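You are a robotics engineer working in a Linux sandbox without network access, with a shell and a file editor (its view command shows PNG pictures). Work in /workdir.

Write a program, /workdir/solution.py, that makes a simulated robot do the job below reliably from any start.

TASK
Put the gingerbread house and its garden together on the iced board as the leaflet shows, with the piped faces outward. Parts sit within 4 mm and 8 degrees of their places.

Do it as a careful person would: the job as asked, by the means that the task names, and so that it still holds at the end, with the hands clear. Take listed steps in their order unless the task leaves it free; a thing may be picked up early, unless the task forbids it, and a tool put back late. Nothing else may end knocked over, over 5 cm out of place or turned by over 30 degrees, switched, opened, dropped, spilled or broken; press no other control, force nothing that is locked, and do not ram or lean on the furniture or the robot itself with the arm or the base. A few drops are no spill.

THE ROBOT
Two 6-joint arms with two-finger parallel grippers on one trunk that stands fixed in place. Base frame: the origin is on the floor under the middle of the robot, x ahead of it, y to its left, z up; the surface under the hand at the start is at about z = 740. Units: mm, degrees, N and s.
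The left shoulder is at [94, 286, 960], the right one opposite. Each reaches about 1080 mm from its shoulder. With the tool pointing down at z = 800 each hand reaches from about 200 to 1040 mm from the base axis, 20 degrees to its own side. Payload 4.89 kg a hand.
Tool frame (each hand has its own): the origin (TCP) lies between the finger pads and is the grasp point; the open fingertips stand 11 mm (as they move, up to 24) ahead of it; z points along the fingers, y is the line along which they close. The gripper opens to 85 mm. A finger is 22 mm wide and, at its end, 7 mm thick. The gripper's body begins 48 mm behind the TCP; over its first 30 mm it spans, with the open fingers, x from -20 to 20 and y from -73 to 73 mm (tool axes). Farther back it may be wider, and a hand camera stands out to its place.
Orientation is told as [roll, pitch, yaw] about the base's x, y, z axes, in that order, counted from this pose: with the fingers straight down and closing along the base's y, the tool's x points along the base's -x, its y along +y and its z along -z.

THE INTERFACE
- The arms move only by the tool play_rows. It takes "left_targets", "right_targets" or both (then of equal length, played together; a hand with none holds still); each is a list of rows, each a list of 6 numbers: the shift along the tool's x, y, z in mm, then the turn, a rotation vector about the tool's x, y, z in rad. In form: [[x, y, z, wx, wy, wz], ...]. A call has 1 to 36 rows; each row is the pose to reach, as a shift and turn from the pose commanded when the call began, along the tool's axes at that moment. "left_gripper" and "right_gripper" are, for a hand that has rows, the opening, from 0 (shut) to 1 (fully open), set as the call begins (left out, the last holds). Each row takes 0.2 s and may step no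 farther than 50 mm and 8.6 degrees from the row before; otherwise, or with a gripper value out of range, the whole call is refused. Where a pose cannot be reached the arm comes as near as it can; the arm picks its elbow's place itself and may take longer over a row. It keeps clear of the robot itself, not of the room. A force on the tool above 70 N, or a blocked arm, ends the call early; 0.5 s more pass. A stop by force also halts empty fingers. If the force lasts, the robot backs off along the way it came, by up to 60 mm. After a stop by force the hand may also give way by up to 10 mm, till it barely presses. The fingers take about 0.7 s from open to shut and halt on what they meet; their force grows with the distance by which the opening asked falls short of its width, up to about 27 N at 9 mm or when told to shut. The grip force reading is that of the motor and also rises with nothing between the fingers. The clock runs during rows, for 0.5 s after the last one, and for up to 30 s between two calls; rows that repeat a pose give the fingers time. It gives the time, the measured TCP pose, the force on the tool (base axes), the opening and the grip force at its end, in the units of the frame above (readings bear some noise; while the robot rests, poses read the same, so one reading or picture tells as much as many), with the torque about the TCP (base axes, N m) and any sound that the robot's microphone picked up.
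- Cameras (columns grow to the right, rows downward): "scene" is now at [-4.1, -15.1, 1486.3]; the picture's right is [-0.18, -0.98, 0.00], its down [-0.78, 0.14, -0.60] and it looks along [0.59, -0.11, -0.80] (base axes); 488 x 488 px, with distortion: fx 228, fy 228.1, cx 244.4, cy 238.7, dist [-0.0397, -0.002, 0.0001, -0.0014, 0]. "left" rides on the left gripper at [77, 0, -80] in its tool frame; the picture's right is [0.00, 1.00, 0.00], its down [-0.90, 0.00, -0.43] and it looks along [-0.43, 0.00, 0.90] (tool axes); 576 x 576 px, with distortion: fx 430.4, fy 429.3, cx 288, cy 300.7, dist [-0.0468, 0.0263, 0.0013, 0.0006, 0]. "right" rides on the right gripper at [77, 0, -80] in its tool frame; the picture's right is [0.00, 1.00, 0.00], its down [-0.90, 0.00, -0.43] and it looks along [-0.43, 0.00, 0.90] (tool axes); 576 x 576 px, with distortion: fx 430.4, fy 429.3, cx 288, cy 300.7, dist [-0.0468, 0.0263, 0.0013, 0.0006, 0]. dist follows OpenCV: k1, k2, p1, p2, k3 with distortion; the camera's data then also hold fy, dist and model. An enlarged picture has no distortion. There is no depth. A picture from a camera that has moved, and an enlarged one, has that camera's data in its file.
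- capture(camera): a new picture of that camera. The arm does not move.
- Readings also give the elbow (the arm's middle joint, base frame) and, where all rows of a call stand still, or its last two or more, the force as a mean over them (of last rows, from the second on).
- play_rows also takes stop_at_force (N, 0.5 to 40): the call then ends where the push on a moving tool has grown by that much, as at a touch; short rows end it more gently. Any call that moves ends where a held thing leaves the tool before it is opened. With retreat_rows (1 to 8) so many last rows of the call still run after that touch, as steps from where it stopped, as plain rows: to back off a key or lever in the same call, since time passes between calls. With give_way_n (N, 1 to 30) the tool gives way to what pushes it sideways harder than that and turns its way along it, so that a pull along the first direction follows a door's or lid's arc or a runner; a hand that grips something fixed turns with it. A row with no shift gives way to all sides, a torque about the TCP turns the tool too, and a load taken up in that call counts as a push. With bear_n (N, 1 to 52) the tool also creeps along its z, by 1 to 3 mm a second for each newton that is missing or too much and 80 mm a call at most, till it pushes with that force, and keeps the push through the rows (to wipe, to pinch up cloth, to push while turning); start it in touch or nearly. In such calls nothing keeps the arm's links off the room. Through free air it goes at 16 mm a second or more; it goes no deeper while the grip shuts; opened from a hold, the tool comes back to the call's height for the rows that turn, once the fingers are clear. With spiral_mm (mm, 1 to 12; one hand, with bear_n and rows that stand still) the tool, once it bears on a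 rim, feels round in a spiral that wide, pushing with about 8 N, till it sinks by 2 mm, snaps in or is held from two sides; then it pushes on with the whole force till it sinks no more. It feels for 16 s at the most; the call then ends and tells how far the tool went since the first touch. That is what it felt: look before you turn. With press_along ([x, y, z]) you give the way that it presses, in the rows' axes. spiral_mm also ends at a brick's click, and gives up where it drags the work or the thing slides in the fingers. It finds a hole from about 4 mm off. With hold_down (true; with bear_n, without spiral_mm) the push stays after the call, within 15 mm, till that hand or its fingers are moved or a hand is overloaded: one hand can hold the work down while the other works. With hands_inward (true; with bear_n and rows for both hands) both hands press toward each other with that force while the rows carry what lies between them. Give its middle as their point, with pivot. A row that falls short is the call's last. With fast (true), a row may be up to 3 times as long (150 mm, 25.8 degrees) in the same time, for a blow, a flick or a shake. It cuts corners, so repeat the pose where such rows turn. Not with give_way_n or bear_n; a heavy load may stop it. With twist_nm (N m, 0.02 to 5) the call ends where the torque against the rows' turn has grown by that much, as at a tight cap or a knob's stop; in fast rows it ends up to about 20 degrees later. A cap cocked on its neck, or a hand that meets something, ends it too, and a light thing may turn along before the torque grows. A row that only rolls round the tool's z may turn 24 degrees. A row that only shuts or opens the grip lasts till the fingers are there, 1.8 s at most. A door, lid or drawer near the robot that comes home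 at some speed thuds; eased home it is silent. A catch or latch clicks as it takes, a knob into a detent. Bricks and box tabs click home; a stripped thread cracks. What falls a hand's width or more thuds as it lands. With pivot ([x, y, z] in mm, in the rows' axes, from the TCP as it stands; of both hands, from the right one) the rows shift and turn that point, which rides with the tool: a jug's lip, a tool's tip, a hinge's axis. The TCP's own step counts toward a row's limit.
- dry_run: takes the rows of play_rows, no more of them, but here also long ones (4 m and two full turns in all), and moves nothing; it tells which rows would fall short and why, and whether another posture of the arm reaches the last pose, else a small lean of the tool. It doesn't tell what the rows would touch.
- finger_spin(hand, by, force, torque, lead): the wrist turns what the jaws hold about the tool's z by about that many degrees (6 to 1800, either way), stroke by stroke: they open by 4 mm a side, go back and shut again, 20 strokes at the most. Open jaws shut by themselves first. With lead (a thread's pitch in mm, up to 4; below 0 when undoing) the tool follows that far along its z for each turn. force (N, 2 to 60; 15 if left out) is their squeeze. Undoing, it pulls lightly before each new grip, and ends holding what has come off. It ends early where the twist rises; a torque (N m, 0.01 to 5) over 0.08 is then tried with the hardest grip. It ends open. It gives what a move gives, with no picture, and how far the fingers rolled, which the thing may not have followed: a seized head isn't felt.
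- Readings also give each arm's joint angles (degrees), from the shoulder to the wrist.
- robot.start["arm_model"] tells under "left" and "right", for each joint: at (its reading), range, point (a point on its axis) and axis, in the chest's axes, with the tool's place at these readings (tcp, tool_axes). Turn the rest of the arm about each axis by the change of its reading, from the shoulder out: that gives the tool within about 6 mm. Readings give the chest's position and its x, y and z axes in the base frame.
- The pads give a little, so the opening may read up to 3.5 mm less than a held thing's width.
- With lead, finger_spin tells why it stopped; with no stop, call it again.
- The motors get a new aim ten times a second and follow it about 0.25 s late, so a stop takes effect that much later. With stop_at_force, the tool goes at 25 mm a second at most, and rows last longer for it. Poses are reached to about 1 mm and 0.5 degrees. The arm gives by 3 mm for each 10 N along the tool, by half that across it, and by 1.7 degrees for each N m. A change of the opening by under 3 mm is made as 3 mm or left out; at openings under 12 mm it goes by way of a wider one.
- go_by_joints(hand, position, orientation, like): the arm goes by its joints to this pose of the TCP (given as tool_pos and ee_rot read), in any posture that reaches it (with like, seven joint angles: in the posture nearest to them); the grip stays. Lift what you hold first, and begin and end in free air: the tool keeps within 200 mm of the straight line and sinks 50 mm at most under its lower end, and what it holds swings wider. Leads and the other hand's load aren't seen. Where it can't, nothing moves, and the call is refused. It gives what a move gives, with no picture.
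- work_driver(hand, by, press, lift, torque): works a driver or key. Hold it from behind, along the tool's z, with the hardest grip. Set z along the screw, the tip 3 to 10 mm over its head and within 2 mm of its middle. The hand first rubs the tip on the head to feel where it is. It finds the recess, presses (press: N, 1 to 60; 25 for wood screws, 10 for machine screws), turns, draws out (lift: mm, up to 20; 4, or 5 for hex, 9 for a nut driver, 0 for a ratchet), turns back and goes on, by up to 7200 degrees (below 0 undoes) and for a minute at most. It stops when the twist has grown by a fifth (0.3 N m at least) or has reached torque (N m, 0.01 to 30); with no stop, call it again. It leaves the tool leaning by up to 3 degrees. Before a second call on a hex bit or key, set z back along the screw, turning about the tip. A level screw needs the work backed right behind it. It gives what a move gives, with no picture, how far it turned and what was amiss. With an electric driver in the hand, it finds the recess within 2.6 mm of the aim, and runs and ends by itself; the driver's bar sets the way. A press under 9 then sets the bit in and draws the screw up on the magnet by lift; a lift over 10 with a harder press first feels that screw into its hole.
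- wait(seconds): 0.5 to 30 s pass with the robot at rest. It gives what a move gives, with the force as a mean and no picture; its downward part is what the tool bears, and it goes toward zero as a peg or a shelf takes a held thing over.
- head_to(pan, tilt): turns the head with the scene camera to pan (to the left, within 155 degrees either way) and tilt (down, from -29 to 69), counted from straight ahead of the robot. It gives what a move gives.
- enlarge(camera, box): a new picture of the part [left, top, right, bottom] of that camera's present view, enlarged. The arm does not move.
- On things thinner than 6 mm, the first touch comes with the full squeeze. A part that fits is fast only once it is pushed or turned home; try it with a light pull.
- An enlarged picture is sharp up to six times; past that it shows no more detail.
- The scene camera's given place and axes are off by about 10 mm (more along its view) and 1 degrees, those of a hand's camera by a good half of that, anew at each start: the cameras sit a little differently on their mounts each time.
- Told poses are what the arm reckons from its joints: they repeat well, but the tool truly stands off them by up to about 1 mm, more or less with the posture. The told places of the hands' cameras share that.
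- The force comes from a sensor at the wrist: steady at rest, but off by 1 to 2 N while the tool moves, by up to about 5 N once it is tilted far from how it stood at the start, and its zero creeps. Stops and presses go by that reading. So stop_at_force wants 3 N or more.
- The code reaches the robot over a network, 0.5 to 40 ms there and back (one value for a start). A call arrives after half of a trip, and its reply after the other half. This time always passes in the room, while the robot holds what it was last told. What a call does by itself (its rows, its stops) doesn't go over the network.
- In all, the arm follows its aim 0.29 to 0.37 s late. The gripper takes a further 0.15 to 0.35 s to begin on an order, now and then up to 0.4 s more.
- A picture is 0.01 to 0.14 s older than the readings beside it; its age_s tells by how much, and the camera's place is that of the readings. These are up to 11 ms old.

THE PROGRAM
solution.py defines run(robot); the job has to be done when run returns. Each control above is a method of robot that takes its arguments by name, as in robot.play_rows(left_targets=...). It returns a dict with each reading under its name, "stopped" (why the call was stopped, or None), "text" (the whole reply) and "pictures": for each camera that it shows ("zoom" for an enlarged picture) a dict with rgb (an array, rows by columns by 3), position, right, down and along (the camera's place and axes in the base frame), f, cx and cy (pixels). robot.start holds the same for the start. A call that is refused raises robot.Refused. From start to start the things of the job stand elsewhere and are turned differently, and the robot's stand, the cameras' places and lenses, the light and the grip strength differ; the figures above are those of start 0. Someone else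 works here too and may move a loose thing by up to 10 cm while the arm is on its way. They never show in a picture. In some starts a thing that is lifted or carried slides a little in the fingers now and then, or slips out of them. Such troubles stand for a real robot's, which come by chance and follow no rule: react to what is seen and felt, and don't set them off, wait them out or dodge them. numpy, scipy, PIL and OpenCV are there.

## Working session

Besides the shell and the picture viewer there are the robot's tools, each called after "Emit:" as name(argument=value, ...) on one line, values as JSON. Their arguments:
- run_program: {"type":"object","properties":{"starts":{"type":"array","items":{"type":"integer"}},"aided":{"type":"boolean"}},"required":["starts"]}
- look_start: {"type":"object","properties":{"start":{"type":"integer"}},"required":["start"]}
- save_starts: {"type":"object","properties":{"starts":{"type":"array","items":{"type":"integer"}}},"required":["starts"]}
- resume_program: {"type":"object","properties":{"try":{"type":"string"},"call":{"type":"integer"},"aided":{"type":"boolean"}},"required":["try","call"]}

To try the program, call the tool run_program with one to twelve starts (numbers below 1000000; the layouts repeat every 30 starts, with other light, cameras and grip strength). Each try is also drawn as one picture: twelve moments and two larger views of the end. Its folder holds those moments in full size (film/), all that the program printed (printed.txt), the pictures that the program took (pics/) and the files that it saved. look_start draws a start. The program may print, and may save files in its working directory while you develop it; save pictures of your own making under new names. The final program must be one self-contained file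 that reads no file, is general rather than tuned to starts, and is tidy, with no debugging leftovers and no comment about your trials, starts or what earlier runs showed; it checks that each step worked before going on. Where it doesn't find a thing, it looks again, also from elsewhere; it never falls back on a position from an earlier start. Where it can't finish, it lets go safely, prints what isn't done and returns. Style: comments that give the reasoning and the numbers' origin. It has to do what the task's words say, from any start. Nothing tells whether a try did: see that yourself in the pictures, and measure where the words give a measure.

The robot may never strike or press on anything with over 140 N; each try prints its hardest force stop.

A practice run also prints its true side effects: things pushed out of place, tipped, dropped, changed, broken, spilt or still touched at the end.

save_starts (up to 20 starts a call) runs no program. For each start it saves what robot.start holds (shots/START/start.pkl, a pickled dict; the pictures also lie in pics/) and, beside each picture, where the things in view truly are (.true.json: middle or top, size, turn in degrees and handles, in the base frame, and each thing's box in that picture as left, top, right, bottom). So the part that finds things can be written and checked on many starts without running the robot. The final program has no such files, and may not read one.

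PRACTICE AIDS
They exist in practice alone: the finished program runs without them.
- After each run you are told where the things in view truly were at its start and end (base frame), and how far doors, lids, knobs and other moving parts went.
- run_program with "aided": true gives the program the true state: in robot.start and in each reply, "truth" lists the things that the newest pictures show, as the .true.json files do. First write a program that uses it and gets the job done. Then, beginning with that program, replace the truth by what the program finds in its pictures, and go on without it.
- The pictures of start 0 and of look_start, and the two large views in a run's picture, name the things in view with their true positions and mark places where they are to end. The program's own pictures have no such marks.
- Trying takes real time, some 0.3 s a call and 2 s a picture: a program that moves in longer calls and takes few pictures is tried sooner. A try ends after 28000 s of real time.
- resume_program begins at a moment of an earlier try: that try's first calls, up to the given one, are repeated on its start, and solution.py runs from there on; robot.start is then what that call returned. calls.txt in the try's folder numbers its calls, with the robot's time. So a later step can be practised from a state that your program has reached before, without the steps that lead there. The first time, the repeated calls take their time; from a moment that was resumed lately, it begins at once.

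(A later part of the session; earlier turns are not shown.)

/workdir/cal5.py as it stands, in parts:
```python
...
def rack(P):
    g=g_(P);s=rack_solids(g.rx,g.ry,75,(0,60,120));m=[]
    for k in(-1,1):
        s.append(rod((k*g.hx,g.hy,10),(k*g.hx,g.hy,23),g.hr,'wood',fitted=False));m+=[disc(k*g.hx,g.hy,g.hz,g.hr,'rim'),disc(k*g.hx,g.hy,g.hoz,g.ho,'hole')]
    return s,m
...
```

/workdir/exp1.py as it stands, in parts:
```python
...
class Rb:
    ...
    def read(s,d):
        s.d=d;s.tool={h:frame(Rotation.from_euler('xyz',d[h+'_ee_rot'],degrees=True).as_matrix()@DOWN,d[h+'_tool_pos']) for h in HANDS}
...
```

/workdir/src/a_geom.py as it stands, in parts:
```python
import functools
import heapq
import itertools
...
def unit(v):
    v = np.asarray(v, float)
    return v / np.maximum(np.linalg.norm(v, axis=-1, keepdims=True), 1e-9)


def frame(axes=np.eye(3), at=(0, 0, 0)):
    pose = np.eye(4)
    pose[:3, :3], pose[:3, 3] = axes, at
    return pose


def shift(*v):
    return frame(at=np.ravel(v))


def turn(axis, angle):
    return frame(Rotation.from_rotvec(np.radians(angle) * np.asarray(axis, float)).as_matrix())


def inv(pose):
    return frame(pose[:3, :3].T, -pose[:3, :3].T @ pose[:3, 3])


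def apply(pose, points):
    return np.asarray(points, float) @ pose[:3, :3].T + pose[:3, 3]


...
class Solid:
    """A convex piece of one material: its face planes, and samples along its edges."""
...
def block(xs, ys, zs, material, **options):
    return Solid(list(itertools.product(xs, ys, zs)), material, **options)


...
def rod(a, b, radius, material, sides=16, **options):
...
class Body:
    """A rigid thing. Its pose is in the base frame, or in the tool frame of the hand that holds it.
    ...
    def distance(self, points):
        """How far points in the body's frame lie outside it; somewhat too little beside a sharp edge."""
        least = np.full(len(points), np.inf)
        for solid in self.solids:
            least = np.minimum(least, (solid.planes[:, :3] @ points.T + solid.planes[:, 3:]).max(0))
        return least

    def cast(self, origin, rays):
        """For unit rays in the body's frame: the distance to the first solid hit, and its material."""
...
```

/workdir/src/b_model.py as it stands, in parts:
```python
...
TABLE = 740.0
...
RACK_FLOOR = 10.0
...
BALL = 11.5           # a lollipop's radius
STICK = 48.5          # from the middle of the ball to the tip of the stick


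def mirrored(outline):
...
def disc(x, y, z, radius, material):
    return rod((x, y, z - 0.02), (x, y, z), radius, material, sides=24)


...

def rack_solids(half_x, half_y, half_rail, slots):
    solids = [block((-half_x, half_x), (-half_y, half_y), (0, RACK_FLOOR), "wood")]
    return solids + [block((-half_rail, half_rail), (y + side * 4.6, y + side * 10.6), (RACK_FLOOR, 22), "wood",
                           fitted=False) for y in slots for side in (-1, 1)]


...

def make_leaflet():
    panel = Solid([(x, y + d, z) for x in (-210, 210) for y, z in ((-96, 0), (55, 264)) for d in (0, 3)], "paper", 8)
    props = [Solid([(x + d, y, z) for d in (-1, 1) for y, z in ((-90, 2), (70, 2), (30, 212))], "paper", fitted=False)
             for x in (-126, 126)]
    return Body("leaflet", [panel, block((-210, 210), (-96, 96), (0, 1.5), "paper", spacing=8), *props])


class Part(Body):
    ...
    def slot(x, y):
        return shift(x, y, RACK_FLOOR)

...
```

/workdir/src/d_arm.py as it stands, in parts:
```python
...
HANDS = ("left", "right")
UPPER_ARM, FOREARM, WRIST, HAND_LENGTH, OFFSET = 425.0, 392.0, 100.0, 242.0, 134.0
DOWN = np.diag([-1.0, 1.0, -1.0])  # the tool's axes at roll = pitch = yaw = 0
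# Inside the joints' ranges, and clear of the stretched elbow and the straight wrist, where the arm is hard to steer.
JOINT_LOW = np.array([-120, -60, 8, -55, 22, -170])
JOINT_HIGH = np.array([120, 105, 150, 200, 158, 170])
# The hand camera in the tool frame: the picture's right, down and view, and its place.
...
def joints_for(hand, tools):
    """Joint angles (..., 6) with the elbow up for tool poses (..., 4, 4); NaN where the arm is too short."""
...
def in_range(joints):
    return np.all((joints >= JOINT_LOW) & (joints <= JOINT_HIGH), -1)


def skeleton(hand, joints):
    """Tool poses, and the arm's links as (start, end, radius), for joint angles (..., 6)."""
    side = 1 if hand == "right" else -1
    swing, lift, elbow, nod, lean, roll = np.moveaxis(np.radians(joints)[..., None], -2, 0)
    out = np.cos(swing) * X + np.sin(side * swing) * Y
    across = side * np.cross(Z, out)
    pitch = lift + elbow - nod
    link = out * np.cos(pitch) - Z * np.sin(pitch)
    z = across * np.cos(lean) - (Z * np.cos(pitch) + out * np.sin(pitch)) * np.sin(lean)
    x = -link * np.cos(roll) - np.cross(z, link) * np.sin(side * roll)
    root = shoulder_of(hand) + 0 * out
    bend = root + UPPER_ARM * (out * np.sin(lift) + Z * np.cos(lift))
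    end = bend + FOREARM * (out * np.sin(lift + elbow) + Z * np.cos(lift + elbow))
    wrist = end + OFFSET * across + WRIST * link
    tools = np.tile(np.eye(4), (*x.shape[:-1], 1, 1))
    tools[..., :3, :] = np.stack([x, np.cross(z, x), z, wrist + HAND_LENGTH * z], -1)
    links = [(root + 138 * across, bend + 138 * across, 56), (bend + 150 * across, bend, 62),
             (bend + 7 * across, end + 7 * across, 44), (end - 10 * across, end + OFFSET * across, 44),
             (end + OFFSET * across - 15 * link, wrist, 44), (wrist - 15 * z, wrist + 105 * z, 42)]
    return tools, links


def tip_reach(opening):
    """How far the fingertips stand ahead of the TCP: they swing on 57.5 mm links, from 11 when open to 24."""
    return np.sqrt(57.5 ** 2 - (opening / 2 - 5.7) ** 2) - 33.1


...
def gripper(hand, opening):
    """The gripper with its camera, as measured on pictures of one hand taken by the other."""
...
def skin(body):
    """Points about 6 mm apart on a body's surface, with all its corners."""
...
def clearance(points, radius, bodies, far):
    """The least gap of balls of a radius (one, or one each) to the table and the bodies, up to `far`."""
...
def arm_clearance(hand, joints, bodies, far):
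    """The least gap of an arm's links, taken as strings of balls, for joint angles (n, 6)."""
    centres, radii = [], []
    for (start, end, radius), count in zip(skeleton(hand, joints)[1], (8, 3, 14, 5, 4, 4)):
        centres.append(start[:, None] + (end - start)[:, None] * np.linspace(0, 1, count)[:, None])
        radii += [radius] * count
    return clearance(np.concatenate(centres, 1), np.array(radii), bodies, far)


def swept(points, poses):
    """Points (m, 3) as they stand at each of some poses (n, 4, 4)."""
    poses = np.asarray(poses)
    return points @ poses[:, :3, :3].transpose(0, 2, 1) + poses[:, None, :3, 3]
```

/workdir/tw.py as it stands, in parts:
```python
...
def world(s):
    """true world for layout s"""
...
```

View /workdir/pics/a.png

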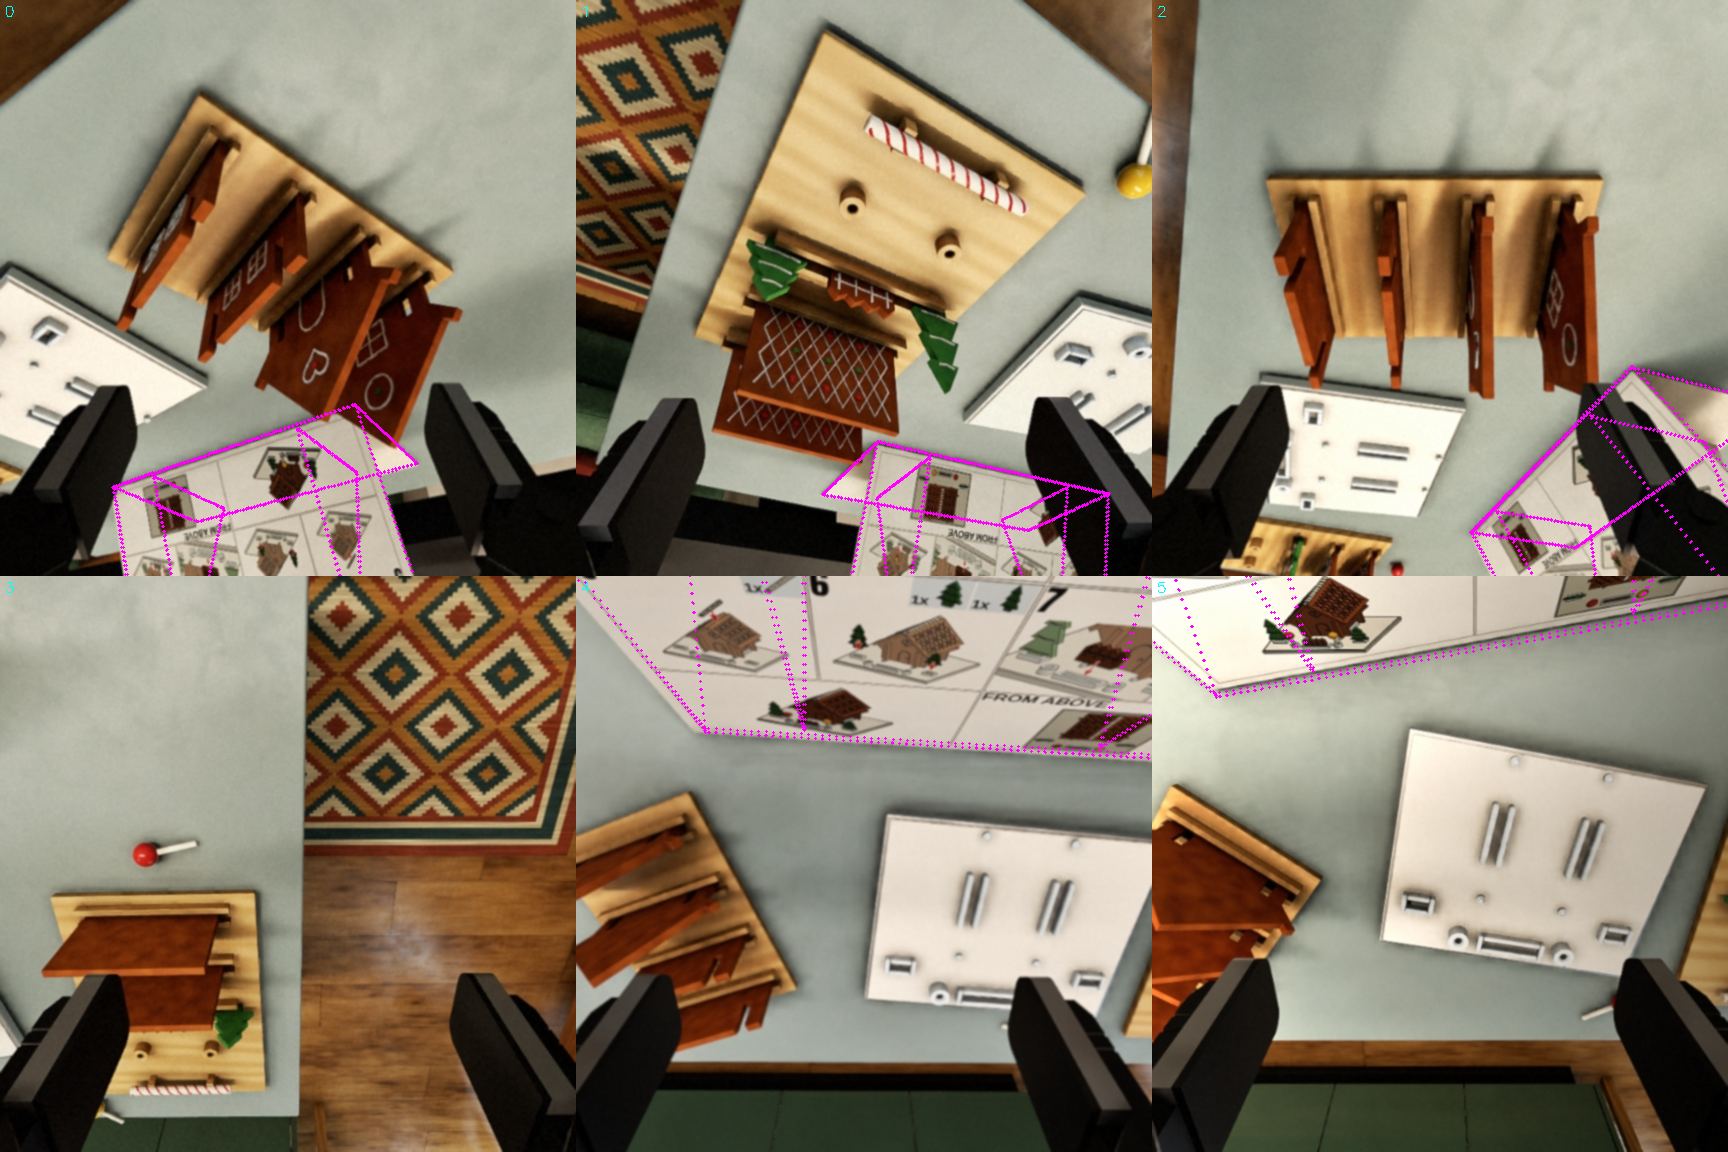

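```bash
cd /workdir && cat > src/e_plan.py <<'E'


# ------------------------------------------------------------------ planning
# A part goes from rest to rest in one hand. Where no single grasp suits both its rest and its place, it is
# set down on a rack in between and taken anew. Costs are plain scores: 1 is a slight drawback.

PLAY = 9      # the open jaws are this much wider than the part
BACK = 55.0   # the empty hand comes and goes this far along its fingers
REGRASP = 7.0

# The tool's pose in the part's frame, and the part's width between the pads.
Grasp = collections.namedtuple("Grasp", "tool width cost")
# A pose of the part at rest, and the shifts (base axes) by which it leaves that pose.
Seat = collections.namedtuple("Seat", "pose way cost")
Move = collections.namedtuple("Move", "hand grasp take put last")


def grasps_at(tips, width, cost):
    """The two grasps, camera on either side, whose fingertips stand at a pose with z against the approach."""
    tool = tips @ frame(DOWN) @ shift(0, 0, -tip_reach(width))
    return [Grasp(tool, width, cost), Grasp(tool @ turn(Z, 180), width, cost)]


def biscuit_grasps(part):
    """Grasps of the two faces, all round the upper outline; large pad contact near the middle is best."""
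    grasps = []
    pad = np.array([(x, 0, z) for x in np.arange(-10, 11, 2) for z in np.arange(1, 37, 2)])  # 4 mm2 each
    for lean, aside in itertools.product(range(-75, 76, 15), range(-60, 61, 10)):
        start = shift(part.middle) @ turn(Y, lean) @ shift(aside, 0, 200)
        entry = part.cast(start[:3, 3], -start[None, :3, 2])[0][0]
        for depth in (14, 20, 26, 32) if np.isfinite(entry) else ():
            tips = start @ shift(0, 0, -entry - depth)
            touching = apply(tips, pad)[part.distance(apply(tips, pad)) < 0]
            if len(touching) >= 45 and touching[:, 2].min() > 16:
                cost = (lean / 40) ** 2 + (touching[:, 0].mean() / 30) ** 2 + 150 / len(touching)
                grasps += grasps_at(tips, 7, cost)
    if part.kind == "fence":  # by its ends, the hand is slim toward the house
        for lean in range(-30, 31, 3):
            grasps += grasps_at(shift(0, 0, 18) @ turn(X, lean) @ turn(Z, 90), 56, 1.5 + (lean / 40) ** 2)
    return grasps


def candy_grasps():
    """The pads' lowest corner reaches only a little past the middle, as the roofs' edges stand there."""
    grasps = []
    for x, lean, roll in itertools.product((0, -20, 20, -45, 45), range(-45, 46, 15), range(-30, 31, 15)):
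        edge = -11 * np.sign(lean)
        tips = turn(X, roll) @ shift(x, 0, -4 - abs(lean) / 25) @ turn(Y, lean) @ shift(edge, 0, 0)
        grasps += grasps_at(tips, 10, (lean / 25) ** 2 + (roll / 20) ** 2 + (x / 40) ** 2)
    return grasps


def lollipop_grasps():
    """Grasps of the ball. To stand a lying lollipop up, the hand takes it at a slant, pointing along the stick."""
    grasps = []
    for lean in (0, 12, -12, 24, -24, 36, -36):
        grasps += grasps_at(turn(Y, lean) @ shift(0, 0, -14), 23, (lean / 25) ** 2)
    for swing, lean in itertools.product(range(0, 360, 15), (0, 12, 24, 36, 45, 54)):
        if abs(np.sin(np.radians(swing))) < 0.9:  # else the stick would meet a pad
            # The pad's lower corner stays 2.3 mm above the ground.
            inset = (BALL - 2.3) / (np.cos(np.radians(lean)) + np.sin(np.radians(lean)))
            tips = inv(LYING) @ turn(Z, swing) @ turn(Y, -lean) @ shift(11 - inset if lean else 0, 0, -inset)
            below, above = grasps_at(tips, 23, 0.5 + (lean / 50) ** 2 + 4 * np.sin(np.radians(swing)) ** 2)
            grasps += [above, below._replace(cost=below.cost + lean / 10)]  # from below the ball hides the stick
    return grasps


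@functools.lru_cache(None)
def grasps_of(part):
    grasps = {"candy": candy_grasps, "lollipop": lollipop_grasps}.get(part.kind, lambda: biscuit_grasps(part))()
    return [g for g in grasps if gripper("left", g.width + PLAY).distance(apply(inv(g.tool), skin(part))).min() > 0.5]


def straight_up(pose, height, cost=0.0):
    return Seat(pose, np.array([Z * height]), cost)


def seats_at(part, pose, height=35):
    """The seats that are one and the same rest, as the part's shape doesn't tell them apart."""
    if part.kind == "lollipop" and pose[2, 2] > 0.9:
        return [straight_up(turn_in_place(pose, angle), height) for angle in range(0, 360, 15)]
    if part.kind == "lollipop":
        side = unit(np.cross(pose[:3, 2], Z))
        pose = frame(np.c_[np.cross(side, pose[:3, 2]), side, pose[:3, 2]], pose[:3, 3])
    if part.kind == "candy":
        side = unit(np.cross(Z, pose[:3, 0]))
        pose = frame(np.c_[pose[:3, 0], side, np.cross(pose[:3, 0], side)], pose[:3, 3])
        return [straight_up(pose @ turn(Z, end) @ turn(X, roll), height) for end in (0, 180) for roll in (0, -15, 15)]
    return [straight_up(pose, height)]


def turn_in_place(pose, angle):
    return shift(pose[:3, 3]) @ turn(Z, angle) @ frame(pose[:3, :3])


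def final_seats(part, place):
    """How a part may be let go so that it ends at its place."""
    if part.kind == "gable":  # it comes down past the whole height of the walls
        return seats_at(part, place, 85)
    if part.kind == "candy":  # the fingers can't follow it all the way into the ridge
        return seats_at(part, shift(0, 0, 5) @ place)
    if part.kind == "roof":  # with its top raised, a finger under it clears the other roof
        return [straight_up(place @ turn(X, angle), 35, angle / 8) for angle in range(0, 25, 4)]
    if part.kind == "fence":  # it may also come in level, under the roofs' overhang
        front = -place[:3, 1] * 35
        return [*seats_at(part, place), Seat(place, np.array([Z * 16, front + Z * 16, front + Z * 50]), 1.0)]
    return seats_at(part, place)


def spare_rests(part, racks, others):
    """Free places on the racks where the part can wait for a new grasp."""
    garden = racks[1].pose
    if part.kind == "lollipop":
        poses = [garden @ shift(x, -60, RACK_FLOOR + STICK) for x in (-40, 40)]
        poses += [garden @ shift(x, y, RACK_FLOOR + BALL) @ turn(Z, angle) @ LYING
                  for x, y in ((0, -42), (0, -78)) for angle in range(0, 360, 15)]
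    elif part.kind == "candy":
        poses = [garden @ shift(x, y, 24) for x in (-40, 40) for y in (0, 60, 120)]
    else:
        slots = [rack.pose @ shift(x, y, RACK_FLOOR) for rack in racks for y in rack.slots
                 for x in ((0,) if part.half[0] > 30 else (-45, 0, 45))]
        poses = [slot @ turn(Z, angle) for slot in slots for angle in (0, 180)]
    loose = [body for body in others if body not in racks]
    return [seats_at(part, pose) for pose in poses
            if clearance(apply(pose, skin(part)), 0, loose, 8) >= 8
            and (pose[2, 2] > 0.9 or clearance(apply(shift(0, 0, 4) @ pose, skin(part)), 0, racks, 3) >= 3)]


def strain(hand, tools):
    """The cost of reaching tool poses: endless out of reach, and growing toward the joints' limits."""
    joints = joints_for(hand, tools)
    room = np.minimum(joints - JOINT_LOW, JOINT_HIGH - joints)
    return np.where(in_range(joints), np.sum((1 - room / 20).clip(0) ** 2, -1) * 2, np.inf)


def crowding(hand, grasp, seat, others):
    """The cost of how near hand and arm come to other things at a seat, empty and loaded; endless if too near."""
    tool = seat.pose @ grasp.tool
    empty = [tool @ shift(0, 0, -back) for back in (0, 12, 30, BACK)]
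    corners = np.r_[[np.zeros(3)], seat.way]
    loaded = [shift(a + (b - a) * k) @ tool for a, b in zip(corners, corners[1:]) for k in (0.3, 0.65, 1)]
    room = 8.0
    for poses, opening in ((empty[:1], grasp.width + PLAY), (empty[1:], grasp.width + PLAY), (loaded, grasp.width)):
        points = skin(gripper(hand, opening))
        # The fingertips' places are known best; all behind them gets a margin.
        room = clearance(swept(points, poses), np.where(points[:, 2] > 16, 0, 1.0), others, room)
        if room < 1.2:
            return np.inf
    arm = arm_clearance(hand, joints_for(hand, np.array([tool, empty[-1], loaded[-1]])), others, 35)
    return np.inf if arm < 12 else ((8 - room) / 3.5) ** 2 + ((35 - arm) / 14) ** 2


def plan_moves(part, goal, spares, others, shunned=()):
    """The cheapest moves that bring a part to one of the goal's seats, or None.

    This is Dijkstra's search over rests and grasps. Crowding is slow to work out, so that is only done when a
    candidate comes to the front of the queue. `shunned` lists the (hand, grasp) that have failed.
    """
    grasps = grasps_of(part)
    tools = np.array([grasp.tool for grasp in grasps])
    rests = [seats_at(part, part.pose), goal, *spares]
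    seats = [seat for rest in rests for seat in rest]
    rest_of = np.repeat(np.arange(len(rests)), [len(rest) for rest in rests])
    cost = np.zeros((2, len(grasps), len(seats)))
    for (h, hand), (s, seat) in itertools.product(enumerate(HANDS), enumerate(seats)):
        at = seat.pose @ tools
        ends = np.array([at, at @ shift(0, 0, -BACK), *(shift(v) @ at for v in seat.way)])
        # With the fingers nearer to level than 25 degrees, the wrist would come too close to the table.
        cost[h, :, s] = np.where(at[:, 2, 2] < -0.42, strain(hand, ends).max(0) + seat.cost, np.inf)
    own = np.array([[g.cost + 3 * sum(hand == h and g is other for h, other in shunned) for g in grasps]
                    for hand in HANDS])
    put_cost = np.where(rest_of == 0, np.inf, cost + np.where(rest_of == 1, 0, REGRASP))
    ahead = put_cost.min(2)
    queue, order, done = [], itertools.count(), set()

    def push(total, guess, *entry):
        if np.isfinite(total + guess):
            heapq.heappush(queue, (total + guess, next(order), total, guess, *entry))

    def take_from(rest, total, path):
        for h, g, s in np.argwhere(np.isfinite(cost + ahead[..., None]) & (rest_of == rest)):
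            push(total + own[h, g] + cost[h, g, s], ahead[h, g], False, (*path, (h, g, s)))

    crowded = functools.lru_cache(None)(lambda h, g, s: crowding(HANDS[h], grasps[g], seats[s], others))
    take_from(0, 0.0, ())
    while queue:
        _, _, total, guess, checked, path = heapq.heappop(queue)
        h, g, s = path[-1]
        holding = len(path) % 2
        state = (h, g) if holding else rest_of[s]
        if state in done:
            continue
        if not checked:
            push(total + crowded(h, g, s), guess, True, path)
            continue
        done.add(state)
        if holding:
            for s in np.flatnonzero(np.isfinite(put_cost[h, g])):
                push(total + put_cost[h, g, s], 0.0, False, (*path, (h, g, s)))
        elif state == 1:
            plan_moves.total = total
            return [Move(HANDS[h], grasps[g], seats[s], seats[to], rest_of[to] == 1)
                    for (h, g, s), (_, _, to) in zip(path[::2], path[1::2])]
        else:
            take_from(state, total, path)
    return None
E
python - <<'E'
s=open('src/a_geom.py').read()
s=s.replace("import functools\n","import collections\nimport functools\n")
open('src/a_geom.py','w').write(s)
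s=open('src/b_model.py').read()
s=s.replace('''tip of the stick
''','''tip of the stick
LYING = turn(Y, -80)  # a lollipop that rests on its ball and its tip, with the stick along x
''')
a=s.index('def rack_solids');b=s.index('def make_leaflet')
s=s[:a]+'''class Rack(Body):
    """A wooden base with a pair of rails along x for each slot."""

    def __init__(self, name, half_x, half_y, half_rail, slots, solids=(), marks=()):
        rails = [block((-half_rail, half_rail), (y + side * 4.6, y + side * 10.6), (RACK_FLOOR, 22), "wood",
                       fitted=False) for y in slots for side in (-1, 1)]
        super().__init__(name, [block((-half_x, half_x), (-half_y, half_y), (0, RACK_FLOOR), "wood"), *rails, *solids],
                         marks)
        self.slots = slots


def make_house_rack():
    return Rack("house rack", 75, 115, 65, (-90, -30, 30, 90))


def make_garden_rack():
    solids, marks = [], []
    for side in (-1, 1):  # two holders for lollipops, and the candy stick's cradle
        solids.append(rod((side * 40, -60, RACK_FLOOR), (side * 40, -60, 23), 9, "wood", fitted=False))
        marks += [disc(side * 40, -60, 24, 9, "rim"), disc(side * 40, -60, 23.2, 3.45, "hole")]
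        solids.append(block((side * 31, side * 39), (-125, -105), (RACK_FLOOR, 25), "wood", fitted=False))
    return Rack("garden rack", 100, 140, 75, (0, 60, 120), solids, marks)


'''+s[b:]
s=s.replace('''    panel = Solid([(x, y + d, z) for x in (-210, 210) for y, z in ((-96, 0), (55, 264)) for d in (0, 3)], "paper", 8)
''','''    profile = [(-96, 0), (-93, 0), (54, 262), (55.5, 264.5), (57.5, 264.5), (58.5, 262)]
    panel = Solid([(x, y, z) for x in (-210, 210) for y, z in profile], "paper", 8)
''')
open('src/b_model.py','w').write(s)
E
cat > planall.py <<'E'
from tw import *
def desc(p,m):
    t=m.put.pose@m.grasp.tool;t0=m.take.pose@m.grasp.tool
    return '%s%d/%d'%(m.hand[0].upper(),np.degrees(np.arccos(-t0[2,2].clip(-1,1))),np.degrees(np.arccos(-t[2,2].clip(-1,1))))+('e' if m.grasp.width==56 else '')+('^%d'%(m.put.cost*8) if p.kind=='roof' and m.put.cost else '')
for s in map(int,sys.argv[1:]):
    K,P=world(s);out=[];t0=time.time()
    for p in P:
        if p.pose is None: out.append('-');continue
        others=[b for b in K+P if b is not p and b.pose is not None]
        mv=plan_moves(p,final_seats(p,K[0].pose@p.place),spare_rests(p,K[1:3],others),others)
        out.append('FAIL' if mv is None else '+'.join(desc(p,m) for m in mv)+'(%.0f)'%plan_moves.total)
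        p.pose=K[0].pose@p.place
    print(s,' '.join(out),'%.0fs'%(time.time()-t0),flush=True)
E
export OMP_NUM_THREADS=1 OPENBLAS_NUM_THREADS=1; (timeout 550 python planall.py 0 1 2 3 > o1.txt 2>&1 &); timeout 550 python planall.py 4 5 10 21; sleep 5; cat o1.txt
```

```text
4 R0/0(1) R29/29(2) R0/0(1) R0/0(1) R0/45(1) R0/25^20(4) R21/15(2) R15/15(1) R0/0(1) L17/17e(6) R23/55(3) R23/59(5) 10s
5 R0/0(1) R29/29(2) R0/0(1) R0/0(1) L0/45(1) R0/25^20(4) R15/0(1) R15/15(1) R0/0(1) L12/12e(2) L53/37(7) L57/34(4) 10s
10 L0/0(1) L29/30(2) L0/0(1) L14/15(1) L0/45(1) L0/25^20(4) L0/0(1) L15/15(1) L0/0(1) L12/12e(2) R56/37(5) R24/56(3) 12s
21 R0/0(1) R15/15(2) R0/0(1) R0/0(1) R15/46(2) L0/25^20(4) L15/0(1) R29/29(2) L0/0(1) FAIL FAIL L39/35(6) 43s
0 R0/0(1) R29/29(2) R0/0(1) R0/0(1) R15/46(1) L0/25^20(4) L0/0(1) R15/15(1) L0/0(1) L0/0+L8/8e(13) L24/55(3) L22/55(3) 17s
1 R0/0(1) R30/29(2) R0/0(1) R0/0(1) R0/45(1) R0/25^20(4) R21/15(2) R15/15(1) R0/0(1) R8/8e(5) L10/55+R0/0(11) R36/45(6) 13s
2 R15/15(1) R29/29(2) R0/0(1) R15/15(1) L0/45(1) L45/48^24(5) L29/29(3) L15/15(1) L0/0+R15/15(12) L0/0e+R12/12e(11) L24/23+R36/45(18) R24/59(4) 19s
```

```bash
cd /workdir && ls src && export OMP_NUM_THREADS=1 OPENBLAS_NUM_THREADS=1; (timeout 560 python planall.py 6 7 8 9 11 12 13 14 15 16 17 > o1.txt 2>&1 &); timeout 560 python planall.py 3 18 19 20 22 23 24 25 26 27 28 29; sleep 15; cat o1.txt
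```

```text
a_geom.py
b_model.py
c_vision.py
d_arm.py
e_plan.py
3 R0/0(1) R15/15(2) R0/0(1) R0/0(1) R0/45(1) L0/25^20(4) L0/0(1) R15/15(1) L0/0(1) L0/0e+R8/8e(12) L54/37(11) L12/12+L45/35(17) 35s
18 R0/0(1) R15/15(2) R0/0(1) R0/0(1) R0/45(1) L0/25^20(4) L0/0(1) R15/15(1) L0/0(1) R8/9e(3) R45/35(4) L27/63(9) 13s
19 R0/0(1) R29/29(2) R0/0(1) R0/0(1) L15/46(1) L30/38^20(4) L21/14(2) L15/14(1) L0/0+R0/0(9) L0/0e+R9/8e(11) FAIL L24/63+R26/25(15) 19s
20 R0/0(1) R15/15(2) R0/0(1) R0/0(1) R15/46(1) L0/25^20(4) L21/15(2) R15/15(1) L15/15(1) FAIL FAIL L44/35(5) 23s
22 R0/0(1) R29/29(2) R0/0(1) R0/0(1) R0/45(1) R0/25^20(4) L45/45(11) R15/15(1) L0/0+R0/0(9) L12/12e(5) - FAIL 12s
23 R0/0(1) R29/29(2) R0/0(1) R0/0(1) R0/45(1) R0/25^20(4) L21/15(2) R15/15(1) L45/45(3) L0/0e+R8/8e(12) R54/29(6) R23/56(5) 16s
24 R0/0(1) R15/15(2) R0/0(1) R0/0(1) R15/46(1) L0/25^20(4) L21/15(2) R15/15(1) L15/15(1) FAIL L12/12+L23/55+R29/29(29) L24/23+L36/45(16) 46s
25 R15/15(4) R15/15(2) R0/0(1) R0/0(1) L15/46(1) R0/25^20(4) L33/29(4) L15/15(1) L0/0+R0/0(9) L0/0+L12/12e(12) L23/23+L45/35(17) L45/37(4) 14s
26 R0/0(1) R15/15(2) R0/0(1) R0/0(1) R0/45(1) L0/25^20(4) L15/15(2) R15/15(1) L15/15(1) L0/0e+R8/8e(11) - R21/59(4) 14s
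27 R0/0(1) R29/29(2) R0/0(1) R0/0(1) L0/45(1) L15/25^24(4) L15/14(2) L15/15(1) L0/0+R15/15(14) L0/0e+R9/8e(11) L8/24+L24/56+R37/37(26) L24/56+R37/37(14) 55s
28 R0/0(1) R15/15(2) R0/0(1) R0/0(1) R0/45(1) R0/25^20(4) R21/15(2) R15/15(1) R15/15(2) FAIL FAIL L36/50+R0/0(13) 21s
29 R0/0(1) R15/15(2) R0/0(1) R0/0(1) R29/52(2) L0/25^20(4) L0/0(1) R29/30(2) L0/0(1) FAIL FAIL L36/45(4) 34s
6 R0/0(1) R15/15(2) R0/0(1) R0/0(1) R15/46(1) L0/25^20(4) L15/15(2) R15/15(1) L15/15(1) L0/0e+R8/9e(12) FAIL L45/52(6) 16s
7 R0/0(1) R29/29(2) R0/0(1) R0/0(1) L29/40^16(4) L0/25^20(4) L15/14(2) L15/15(1) L0/0(1) L17/17e(3) L7/24+L24/56(14) L24/56(3) 14s
8 R0/0(1) R15/15(2) R0/0(1) R0/0(1) R0/45(1) L0/25^20(4) L15/15(2) R15/15(1) L15/15(1) R0/0e+R15/15e(12) L36/45+R0/0(13) L45/61(9) 21s
9 R0/0(1) R29/29(2) R0/0(1) R0/0(1) L45/51^16(4) R0/25^20(4) L33/29(4) L29/29(7) L0/0(1) L15/15e(5) L11/56(4) FAIL 12s
11 R0/0(1) R15/15(2) R0/0(1) R0/0(1) R15/46(1) L0/25^20(4) L15/15(2) R15/15(1) L15/15(1) FAIL L54/48+R29/29(16) L3/12+L36/50(17) 34s
12 R0/0(1) R15/15(2) R0/0(1) R0/0(1) R15/46(1) L0/25^20(4) L0/0(1) R15/15(1) L0/0(1) FAIL R36/52(8) FAIL 18s
13 R15/15(1) R29/29(2) R0/0(1) R0/0(1) L0/45(1) R0/25^20(4) L33/29(5) R0/0(1) L0/0+R0/0(9) L0/0e+R12/12e(11) FAIL R36/64(8) 8s
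14 R0/0(1) R15/15(2) R0/0(1) R0/0(1) R0/45(1) L0/25^20(4) L0/0(1) R15/15(1) L0/0(1) L0/0e+R8/8e(12) L24/23+R36/64(22) L44/35(4) 38s
15 R0/0(1) R15/15(2) R0/0(1) R0/0(1) R0/45(1) L0/25^20(4) L15/15(2) R15/15(1) L15/15(1) R0/0e+R15/15e(12) L36/56+R0/0(13) R23/56(7) 20s
16 R0/0(1) R15/15(2) R0/0(1) R0/0(1) R0/45(1) L0/25^20(4) L14/15(2) R15/15(1) L15/15(1) FAIL L36/45+R12/12(12) L8/23+L45/35(16) 35s
17 R0/0(1) R30/29(2) R0/0(1) R0/0(1) R0/45(1) L0/25^20(4) L14/15(2) R15/15(1) L15/15(1) FAIL L9/24+L24/55+R37/37(25) FAIL 52s
```

```bash
cd /workdir && cat > diag.py <<'E'
from tw import *
def parts_of(hand,g,seat,others):
    tool=seat.pose@g.tool;empty=[tool@shift(0,0,-b) for b in(0,12,30,BACK)];co=np.r_[[np.zeros(3)],seat.way]
    loaded=[shift(a+(b-a)*k)@tool for a,b in zip(co,co[1:]) for k in(.3,.65,1)]
    r=[]
    for b in others:
        c=min(clearance(swept(skin(gripper(hand,o)),p),0,[b],9) for p,o in((empty,g.width+PLAY),(loaded,g.width)));r.append((round(c,1),b.name))
    q=joints_for(hand,np.array([tool,empty[-1],loaded[-1]]))
    a=[(round(arm_clearance(hand,q,[b],40)),b.name) for b in others]
    return min(r),min(a),q[:,2].min().round(),tool[:3,2]
def diag(p,seats,others,n=2):
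    G=grasps_of(p);T=np.array([g.tool for g in G]);R=[]
    for h in HANDS:
        for s in seats:
            at=s.pose@T;ends=np.array([at,at@shift(0,0,-BACK),*(shift(v)@at for v in s.way)]);c=np.where(at[:,2,2]<-.42,strain(h,ends).max(0),np.inf)
            R+=[(h,G[k],s) for k in np.flatnonzero(np.isfinite(c))]
    rng=np.random.default_rng(0);N=len(R);R=[R[i] for i in rng.permutation(N)[:500]]
    sc=[]
    for h,g,s in R:
        tool=s.pose@g.tool;c=clearance(swept(skin(gripper(h,g.width+PLAY)),[tool,tool@shift(0,0,-25)]),0,others,9);a=arm_clearance(h,joints_for(h,tool[None]),others,40)
        sc.append(min(c-1.5,(a-12)/4))
    print('  reachable',N)
    for i in np.argsort(sc)[::-1][:n]: print('   ',R[i][0],R[i][1].width,*parts_of(*R[i],others))
if __name__=='__main__':
  for a in sys.argv[1:]:
    s,i=map(int,a.split(':'));K,P=world(s)
    for p in P[:i]: p.pose=K[0].pose@p.place
    p=P[i];others=[b for b in K+P if b is not p and b.pose is not None];print(s,p.name,p.pose[:3,3],(K[0].pose@p.place)[:3,3],'leaf',K[3].pose[:2,3])
    if i!=9: diag(p,seats_at(p,p.pose),others,1)
    diag(p,final_seats(p,K[0].pose@p.place),others,2 if i==9 else 1)
E
export OMP_NUM_THREADS=1 OPENBLAS_NUM_THREADS=1; (python diag.py 6:10 9:11 12:11 13:10 17:11 19:10 20:10 21:10 22:11 28:10 29:10 > o1.txt 2>&1 &);  python diag.py 11:9 12:9 16:9 17:9 20:9 21:9 24:9 28:9 29:9; sleep 12; cat o1.txt
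```

```text
11 fence [804. 149. 750.] [ 867.8  -130.72  756.  ] leaf [ 495. -249.]
  reachable 160
    right 56 (np.float64(2.1), 'left roof') (21, 'left roof') 29.0 [-0.1   0.01 -0.99]
    left 7 (np.float64(-1.4), 'short tree') (28, 'short tree') 18.0 [-0.06 -0.86 -0.5 ]
12 fence [739. 238. 750.] [856.95 -80.14 756.  ] leaf [ 474. -189.]
  reachable 190
    right 56 (np.float64(2.1), 'left roof') (21, 'left roof') 23.0 [-0.1  -0.   -0.99]
    left 7 (np.float64(-1.4), 'short tree') (28, 'short tree') 54.0 [ 0.03 -0.87 -0.5 ]
16 fence [784.   89.5 750. ] [ 845.95 -178.14  756.  ] leaf [ 478. -150.]
  reachable 157
    right 56 (np.float64(5.1), 'candy stick') (-4, 'leaflet') 17.0 [-0.26 -0.01 -0.97]
    right 56 (np.float64(2.0), 'candy stick') (38, 'left roof') 29.0 [-0.21 -0.01 -0.98]
17 fence [772.5 171.5 750. ] [ 890.95 -136.86  756.  ] leaf [443. -74.]
  reachable 132
    right 56 (np.float64(2.1), 'left roof') (-9, 'leaflet') 13.0 [-0.1   0.   -0.99]
    right 7 (np.float64(-2.9), 'left roof') (33, 'tall tree') 53.0 [ 0.02  0.5  -0.87]
20 fence [855.5 114.  750. ] [ 867. -152.  756.] leaf [513. -91.]
  reachable 139
    right 56 (np.float64(-1.3), 'candy stick') (30, 'left roof') 22.0 [-0.16  0.   -0.99]
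    left 7 (np.float64(-1.4), 'short tree') (6, 'leaflet') 23.0 [-0.   -0.87 -0.5 ]
21 fence [820. 215. 750.] [896.99 -55.43 756.  ] leaf [516.  19.]
  reachable 126
    left 7 (np.float64(-1.4), 'short tree') (0, 'leaflet') 41.0 [-0.02 -0.87 -0.5 ]
    left 7 (np.float64(-1.4), 'short tree') (-25, 'leaflet') 25.0 [-0.02 -0.87 -0.5 ]
24 fence [836.5 148.  750. ] [ 875.99 -140.57  756.  ] leaf [ 521. -208.]
  reachable 130
    left 7 (np.float64(-1.4), 'short tree') (28, 'short tree') 23.0 [ 0.02 -0.87 -0.5 ]
    left 7 (np.float64(-1.4), 'short tree') (28, 'short tree') 38.0 [ 0.02 -0.87 -0.5 ]
28 fence [786.5  52.  750. ] [ 908.8  -275.72  756.  ] leaf [ 507. -278.]
  reachable 112
    right 56 (np.float64(-1.3), 'candy stick') (-10, 'leaflet') 11.0 [-0.16  0.01 -0.99]
    right 7 (np.float64(-2.9), 'left roof') (33, 'tall tree') 39.0 [ 0.03  0.5  -0.87]
29 fence [809.  258.5 750. ] [871.89 -94.29 756.  ] leaf [ 505. -149.]
  reachable 160
    right 56 (np.float64(2.1), 'left roof') (13, 'leaflet') 17.0 [-0.1   0.01 -0.99]
    left 7 (np.float64(-1.4), 'short tree') (28, 'short tree') 28.0 [-0.05 -0.86 -0.5 ]
```

```bash
cd /workdir && sleep 5; cat o1.txt; pgrep -f diag.py
```

```text
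6 red lollipop [1002.45   -2.71  751.16] [ 848.08 -235.77  804.5 ] leaf [498. -65.]
  reachable 42
    left 23 (np.float64(1.8), 'board') (4, 'leaflet') 34.0 [ 0.6  -0.3  -0.74]
  reachable 1441
    right 23 (9, 'board') (40, 'board') 36.0 [-0.24  0.43 -0.87]
9 yellow lollipop [735.52  73.12 761.21] [ 758.87 -106.29  804.5 ] leaf [ 498. -186.]
  reachable 317
    left 23 (np.float64(1.0), 'garden rack') (40, 'board') 105.0 [ 0.53 -0.46 -0.71]
  reachable 2036
    left 23 (9, 'board') (40, 'board') 61.0 [-0.01 -0.49 -0.87]
12 yellow lollipop [787.   353.24 751.03] [853.1  -27.24 804.5 ] leaf [ 474. -189.]
  reachable 148
    left 23 (np.float64(-0.0), 'board') (40, 'board') 88.0 [ 0.14  0.09 -0.99]
  reachable 1695
    left 23 (9, 'board') (40, 'board') 57.0 [-0.04 -0.9  -0.43]
13 red lollipop [ 984.17 -145.07  751.21] [ 739.55 -314.11  804.5 ] leaf [ 502. -264.]
  reachable 43
    right 23 (np.float64(0.4), 'short tree') (-3, 'leaflet') 51.0 [ 0.42  0.69 -0.59]
  reachable 1837
    right 23 (9, 'board') (40, 'board') 97.0 [ 0.13  0.78 -0.62]
17 yellow lollipop [937.64 105.21 751.21] [890.8  -83.82 804.5 ] leaf [443. -74.]
  reachable 95
    left 23 (np.float64(0.9), 'garden rack') (40, 'board') 68.0 [ 0.6  -0.37 -0.71]
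  reachable 1470
    right 23 (np.float64(4.6), 'fence') (34, 'candy stick') 48.0 [ 0.21 -0.01 -0.98]
19 red lollipop [ 985.17 -125.07  751.21] [ 759.17 -179.31  804.5 ] leaf [ 530. -190.]
  reachable 45
    right 23 (np.float64(2.6), 'board') (2, 'leaflet') 32.0 [ 0.39 -0.11 -0.91]
  reachable 1957
    right 23 (9, 'board') (40, 'board') 30.0 [-0.52  0.57 -0.64]
20 red lollipop [ 971.41 -129.36  751.21] [ 865.  -205.   804.5] leaf [513. -91.]
  reachable 58
    right 23 (np.float64(2.6), 'board') (30, 'candy stick') 44.0 [ 0.33  0.24 -0.91]
  reachable 1440
    right 23 (9, 'board') (40, 'board') 46.0 [-0.13  0.74 -0.67]
21 red lollipop [852.66 358.11 751.21] [ 894.06 -108.39  804.5 ] leaf [516.  19.]
  reachable 147
    left 23 (np.float64(2.6), 'board') (40, 'board') 64.0 [-0. -0. -1.]
  reachable 1446
    right 23 (np.float64(8.2), 'tall tree') (39, 'tall tree') 38.0 [-0.11  0.6  -0.79]
22 yellow lollipop [672.41  43.36 751.21] [ 731.  -297.   804.5] leaf [ 519. -202.]
  reachable 336
    left 23 (np.float64(1.8), 'garden rack') (40, 'board') 23.0 [-0.58  0.06 -0.81]
  reachable 1920
    right 23 (9, 'board') (40, 'board') 102.0 [ 0.18  0.58 -0.8 ]
28 red lollipop [1002.71 -240.96  751.21] [ 903.11 -328.45  804.5 ] leaf [ 507. -278.]
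  reachable 44
    right 23 (np.float64(-3.3), 'right roof') (-3, 'right roof') 45.0 [ 0.4   0.07 -0.91]
  reachable 963
    right 23 (np.float64(8.0), 'tall tree') (39, 'tall tree') 37.0 [-0.08  0.61 -0.79]
29 red lollipop [724.2  147.27 751.71] [ 867.12 -147.11  804.5 ] leaf [ 505. -149.]
  reachable 303
    left 23 (np.float64(4.3), 'board') (40, 'board') 82.0 [-0.07 -0.16 -0.98]
  reachable 1529
    right 23 (9, 'board') (40, 'board') 51.0 [-0.09  0.74 -0.67]
```

```bash
cd /workdir && python - <<'E'
s=open('src/d_arm.py').read()
s=s.replace("-55, 22, -170])","-55, 22, -173.5])").replace("200, 158, 170])","200, 158, 173.5])")
a=s.index('    links = [(root');b=s.index('    return tools, links')
s=s[:a]+'''    links = [(root + 138 * across, bend + 138 * across, 50), (bend + 147 * across, bend + 27 * across, 58),
             (bend + 7 * across, end + 7 * across, 39), (end - 13 * across, end + OFFSET * across, 41),
             (end + OFFSET * across - 20 * link, wrist, 41), (wrist - 20 * z, wrist + 105 * z, 41)]
'''+s[b:]
s=s.replace("(8, 3, 14, 5, 4, 4)","(16, 6, 20, 8, 6, 6)")
open('src/d_arm.py','w').write(s)

s=open('src/e_plan.py').read()
s=s.replace('''    for lean, aside in itertools.product(range(-75, 76, 15), range(-60, 61, 10)):
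''','''    fine = part.kind == "fence"  # it has the least room, so it gets the most choice
    for lean, aside in itertools.product(range(-60, 61, 5 if fine else 15), range(-60, 61, 4 if fine else 10)):
''')
s=s.replace("for depth in (14, 20, 26, 32) if","for depth in (11, 15, 20, 26, 32) if").replace("len(touching) >= 45","len(touching) >= 40")
s=s.replace('''        for lean in range(-30, 31, 3):
            grasps += grasps_at(shift(0, 0, 18) @ turn(X, lean) @ turn(Z, 90), 56, 1.5 + (lean / 40) ** 2)''','''        for lean, z in itertools.product(range(-24, 25, 2), (17, 21)):
            grasps += grasps_at(shift(0, 0, z) @ turn(X, lean) @ turn(Z, 90), 56, (z / 17) ** 2 + (lean / 40) ** 2)''')
a=s.index('    for swing, lean in itertools.product(range(0, 360, 15)');b=s.index('    return grasps\n\n\n@functools')
s=s[:a]+'''    for swing, lean in itertools.product(range(0, 360, 15), (0, 12, 24, 34, 44, 54)):
        if abs(np.sin(np.radians(swing))) < 0.9:  # else the stick would meet a pad
            # The pad's lower corner stays 2.3 mm above the ground. Shallow grasps, also with one finger
            # raised, are for a ball that lies against an edge.
            inset = (BALL - 2.3) / (np.cos(np.radians(lean)) + np.sin(np.radians(lean)))
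            for roll, depth in ((0, inset), (0, 4.5), (16, 4), (-16, 4))[:4 if lean < 40 else 1]:
                tips = inv(LYING) @ turn(Z, swing) @ turn(Y, -lean) @ turn(X, roll)
                cost = 0.5 + (lean / 50) ** 2 + 4 * np.sin(np.radians(swing)) ** 2 + (3 if depth < 5 else 0)
                below, above = grasps_at(tips @ shift(11 - inset, 0, -depth), 23, cost)
                grasps += [above, below._replace(cost=cost + lean / 10)]  # from below the ball hides the stick
'''+s[b:]
a=s.index('    if part.kind == "fence":  # it may also');b=s.index('    return seats_at(part, place)\n\n\ndef spare')
s=s[:a]+'''    if part.kind == "fence":  # it may also come in level under the roofs' overhang, and drop the last few mm
        front = -place[:3, 1] * 35
        return [Seat(shift(0, 0, short) @ place, np.array(way) - Z * short, short / 3 + len(way) / 3)
                for short in (0, 5) for way in ([Z * 35], [Z * 17, front + Z * 17, front + Z * 50])]
'''+s[b:]
s=s.replace('''def spare_rests(part, racks, others):
    """Free places on the racks where the part can wait for a new grasp."""''','''def spare_rests(part, racks, others, spots):
    """Free places where the part can wait for a new grasp: on the racks, or at bare `spots` of the table."""''')
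s=s.replace('''        poses += [garden @ shift(x, y, RACK_FLOOR + BALL) @ turn(Z, angle) @ LYING
                  for x, y in ((0, -42), (0, -78)) for angle in range(0, 360, 15)]''','''        poses += [shift(spot + Z * BALL) @ turn(Z, angle) @ LYING
                  for spot in (*apply(garden, [(0, -60, RACK_FLOOR)]), *spots) for angle in range(0, 360, 20)]''')
s=s.replace("if room < 1.2:","if room < 0.5:").replace("return np.inf if arm < 12 else ((8 - room) / 3.5) ** 2 + ((35 - arm) / 14) ** 2","return np.inf if arm < 8 else 10 / (room + 0.5) - 10 / 8.5 + 100 / arm - 100 / 35")
s=s.replace("(1 - room / 20).clip(0) ** 2, -1) * 2","(1 - room / (20, 20, 20, 20, 20, 4)).clip(0) ** 2, -1) * 2")
s=s.replace("def plan_moves(part, goal, spares, others, shunned=()):","def plan_moves(part, goal, spares, others, shunned=(), at_first=None):")
s=s.replace('''`shunned` lists the (hand, grasp) that have failed.
''','''`shunned` lists the (hand, grasp) that have failed. With
    `at_first`, the first move is made among these bodies instead, and only to a spare rest.
''')
s=s.replace('''    crowded = functools.lru_cache(None)(lambda h, g, s: crowding(HANDS[h], grasps[g], seats[s], others))
''','''    @functools.lru_cache(None)
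    def crowded(h, g, s, early):
        return np.inf if early and rest_of[s] == 1 else crowding(HANDS[h], grasps[g], seats[s], early or others)

''')
s=s.replace("state = (h, g) if holding else rest_of[s]","early = tuple(at_first) if at_first and len(path) <= 2 else None\n        state = (h, g, bool(early)) if holding else rest_of[s]").replace("crowded(h, g, s), guess","crowded(h, g, s, early), guess")
s=s.replace('''            plan_moves.total = total
            return [Move(HANDS[h], grasps[g], seats[s], seats[to], rest_of[to] == 1)
                    for (h, g, s), (_, _, to) in zip(path[::2], path[1::2])]''','''            return total, [Move(HANDS[h], grasps[g], seats[s], seats[to], rest_of[to] == 1)
                           for (h, g, s), (_, _, to) in zip(path[::2], path[1::2])]''').replace("    return None\n","    return np.inf, []\n").replace("goal's seats, or None.","goal's seats, and their cost.")
s+='''

def open_spots(kit, count=5):
    """Places on the table amid the kit, well apart, with room for a lollipop and the fingers round it."""
    hull = ConvexHull(np.concatenate([apply(body.pose, body.corners)[:, :2] for body in kit])).equations
    grid = np.array([(x, y, TABLE) for x in range(300, 1000, 15) for y in range(-700, 700, 15)])
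    grid = grid[(grid[:, :2] @ hull[:, :2].T + hull[:, 2]).max(1) < -30]
    room = np.min([body.distance(apply(inv(body.pose), grid + Z * 5)) - 25 * (body.name == "leaflet") for body in kit], 0)
    spots = []
    while len(spots) < count and room.max() > 32:
        spots.append(grid[room.argmax()])
        room[np.linalg.norm(grid - spots[-1], axis=1) < 110] = 0
    return spots
'''
open('src/e_plan.py','w').write(s)
E
cat > planall.py <<'E'
from tw import *
def desc(p,m):
    t=m.put.pose@m.grasp.tool;t0=m.take.pose@m.grasp.tool
    return '%s%d/%d'%(m.hand[0].upper(),np.degrees(np.arccos(-t0[2,2].clip(-1,1))),np.degrees(np.arccos(-t[2,2].clip(-1,1))))+('e' if m.grasp.width==56 else '')+('^%d'%(m.put.cost*8) if p.kind=='roof' and m.put.cost else '')+('T' if p.kind=='lollipop' and m.put.pose[2,3]<755 else '')
first=int(sys.argv[1])
for s in map(int,sys.argv[2:]):
    K,P=world(s);out=[];t0=time.time();spots=open_spots(K)
    was=[Body(p.name,p.solids,pose=p.pose) for p in P if p.pose is not None]
    for i,p in enumerate(P):
        if p.pose is None: out.append('-');continue
        if i>=first:
            others=[b for b in K+P if b is not p and b.pose is not None];args=p,final_seats(p,K[0].pose@p.place),spare_rests(p,K[1:3],others,spots),others
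            c,mv=plan_moves(*args);o='+'.join(desc(p,m) for m in mv)+'(%.0f)'%c
            if p.kind=='lollipop' and c>22:
                c,mv=plan_moves(*args,at_first=K+[b for b in was if b.name!=p.name]);o+='|early '+'+'.join(desc(p,m) for m in mv)+'(%.0f)'%c
            out.append(o)
        p.pose=K[0].pose@p.place
    print(s,len(spots),'  '.join(out),'%.0fs'%(time.time()-t0),flush=True)
E
export OMP_NUM_THREADS=1 OPENBLAS_NUM_THREADS=1; (timeout 570 python planall.py 9 6 9 11 12 13 16 17 19 > o1.txt 2>&1 &); timeout 570 python planall.py 9 20 21 22 24 28 29 27; sleep 5; cat o1.txt
```

```text
20 5 L0/0e+R8/8e(12)  (inf)|early (inf)  L43/36(4) 47s
21 2 (inf)  L23/55+R29/29(20)  L38/36(5) 127s
22 4 L9/9e(6)  -  L34/34+L44/35(22)|early L24/23+R34/47(25) 19s
24 2 L0/0e+R6/6e(16)  L24/63+R29/29(24)|early L44/62+R29/29(18)  L24/24+L34/47(15) 94s
28 5 R6/6e(9)  R24/23+L23/56+R0/0(33)|early R34/34+L24/55+R0/0(26)  L43/44+R0/0(12) 27s
29 5 L4/4+R6/6e(18)  L37/55+R37/37(19)  L34/47(4) 66s
27 5 L0/0e+R10/9e(10)  L8/24+L24/56+R29/29(26)|early L41/56+R29/29(18)  L24/56+R29/29(15) 67s
6 5 L0/0e+R12/12e(10)  (inf)|early (inf)  L44/52(6) 16s
9 5 L14/14e(3)  L11/56(4)  L34/34+L34/46(22) 4s
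11 5 L0/0e+R8/8e(12)  L54/48+R29/29(15)  L3/12+L34/47(16) 46s
12 5 L0/0e+R6/6e(15)  L28/54(8)  L45/62+L12/12(16) 78s
13 5 L0/0e+R12/12e(10)  R23/63(15)  R23/63(9) 16s
16 4 R0/0e+R14/14e(11)  L34/47+R12/12(11)  L8/24+L44/36(15) 44s
17 5 L0/0e+R3/3e(22)  L9/24+L24/55+R29/29(23)|early L9/24+L24/55+R29/29(23)  L44/62(19) 204s
19 4 L0/0e+R10/9e(10)  (inf)|early (inf)  L24/63+R26/25(15) 20s
```

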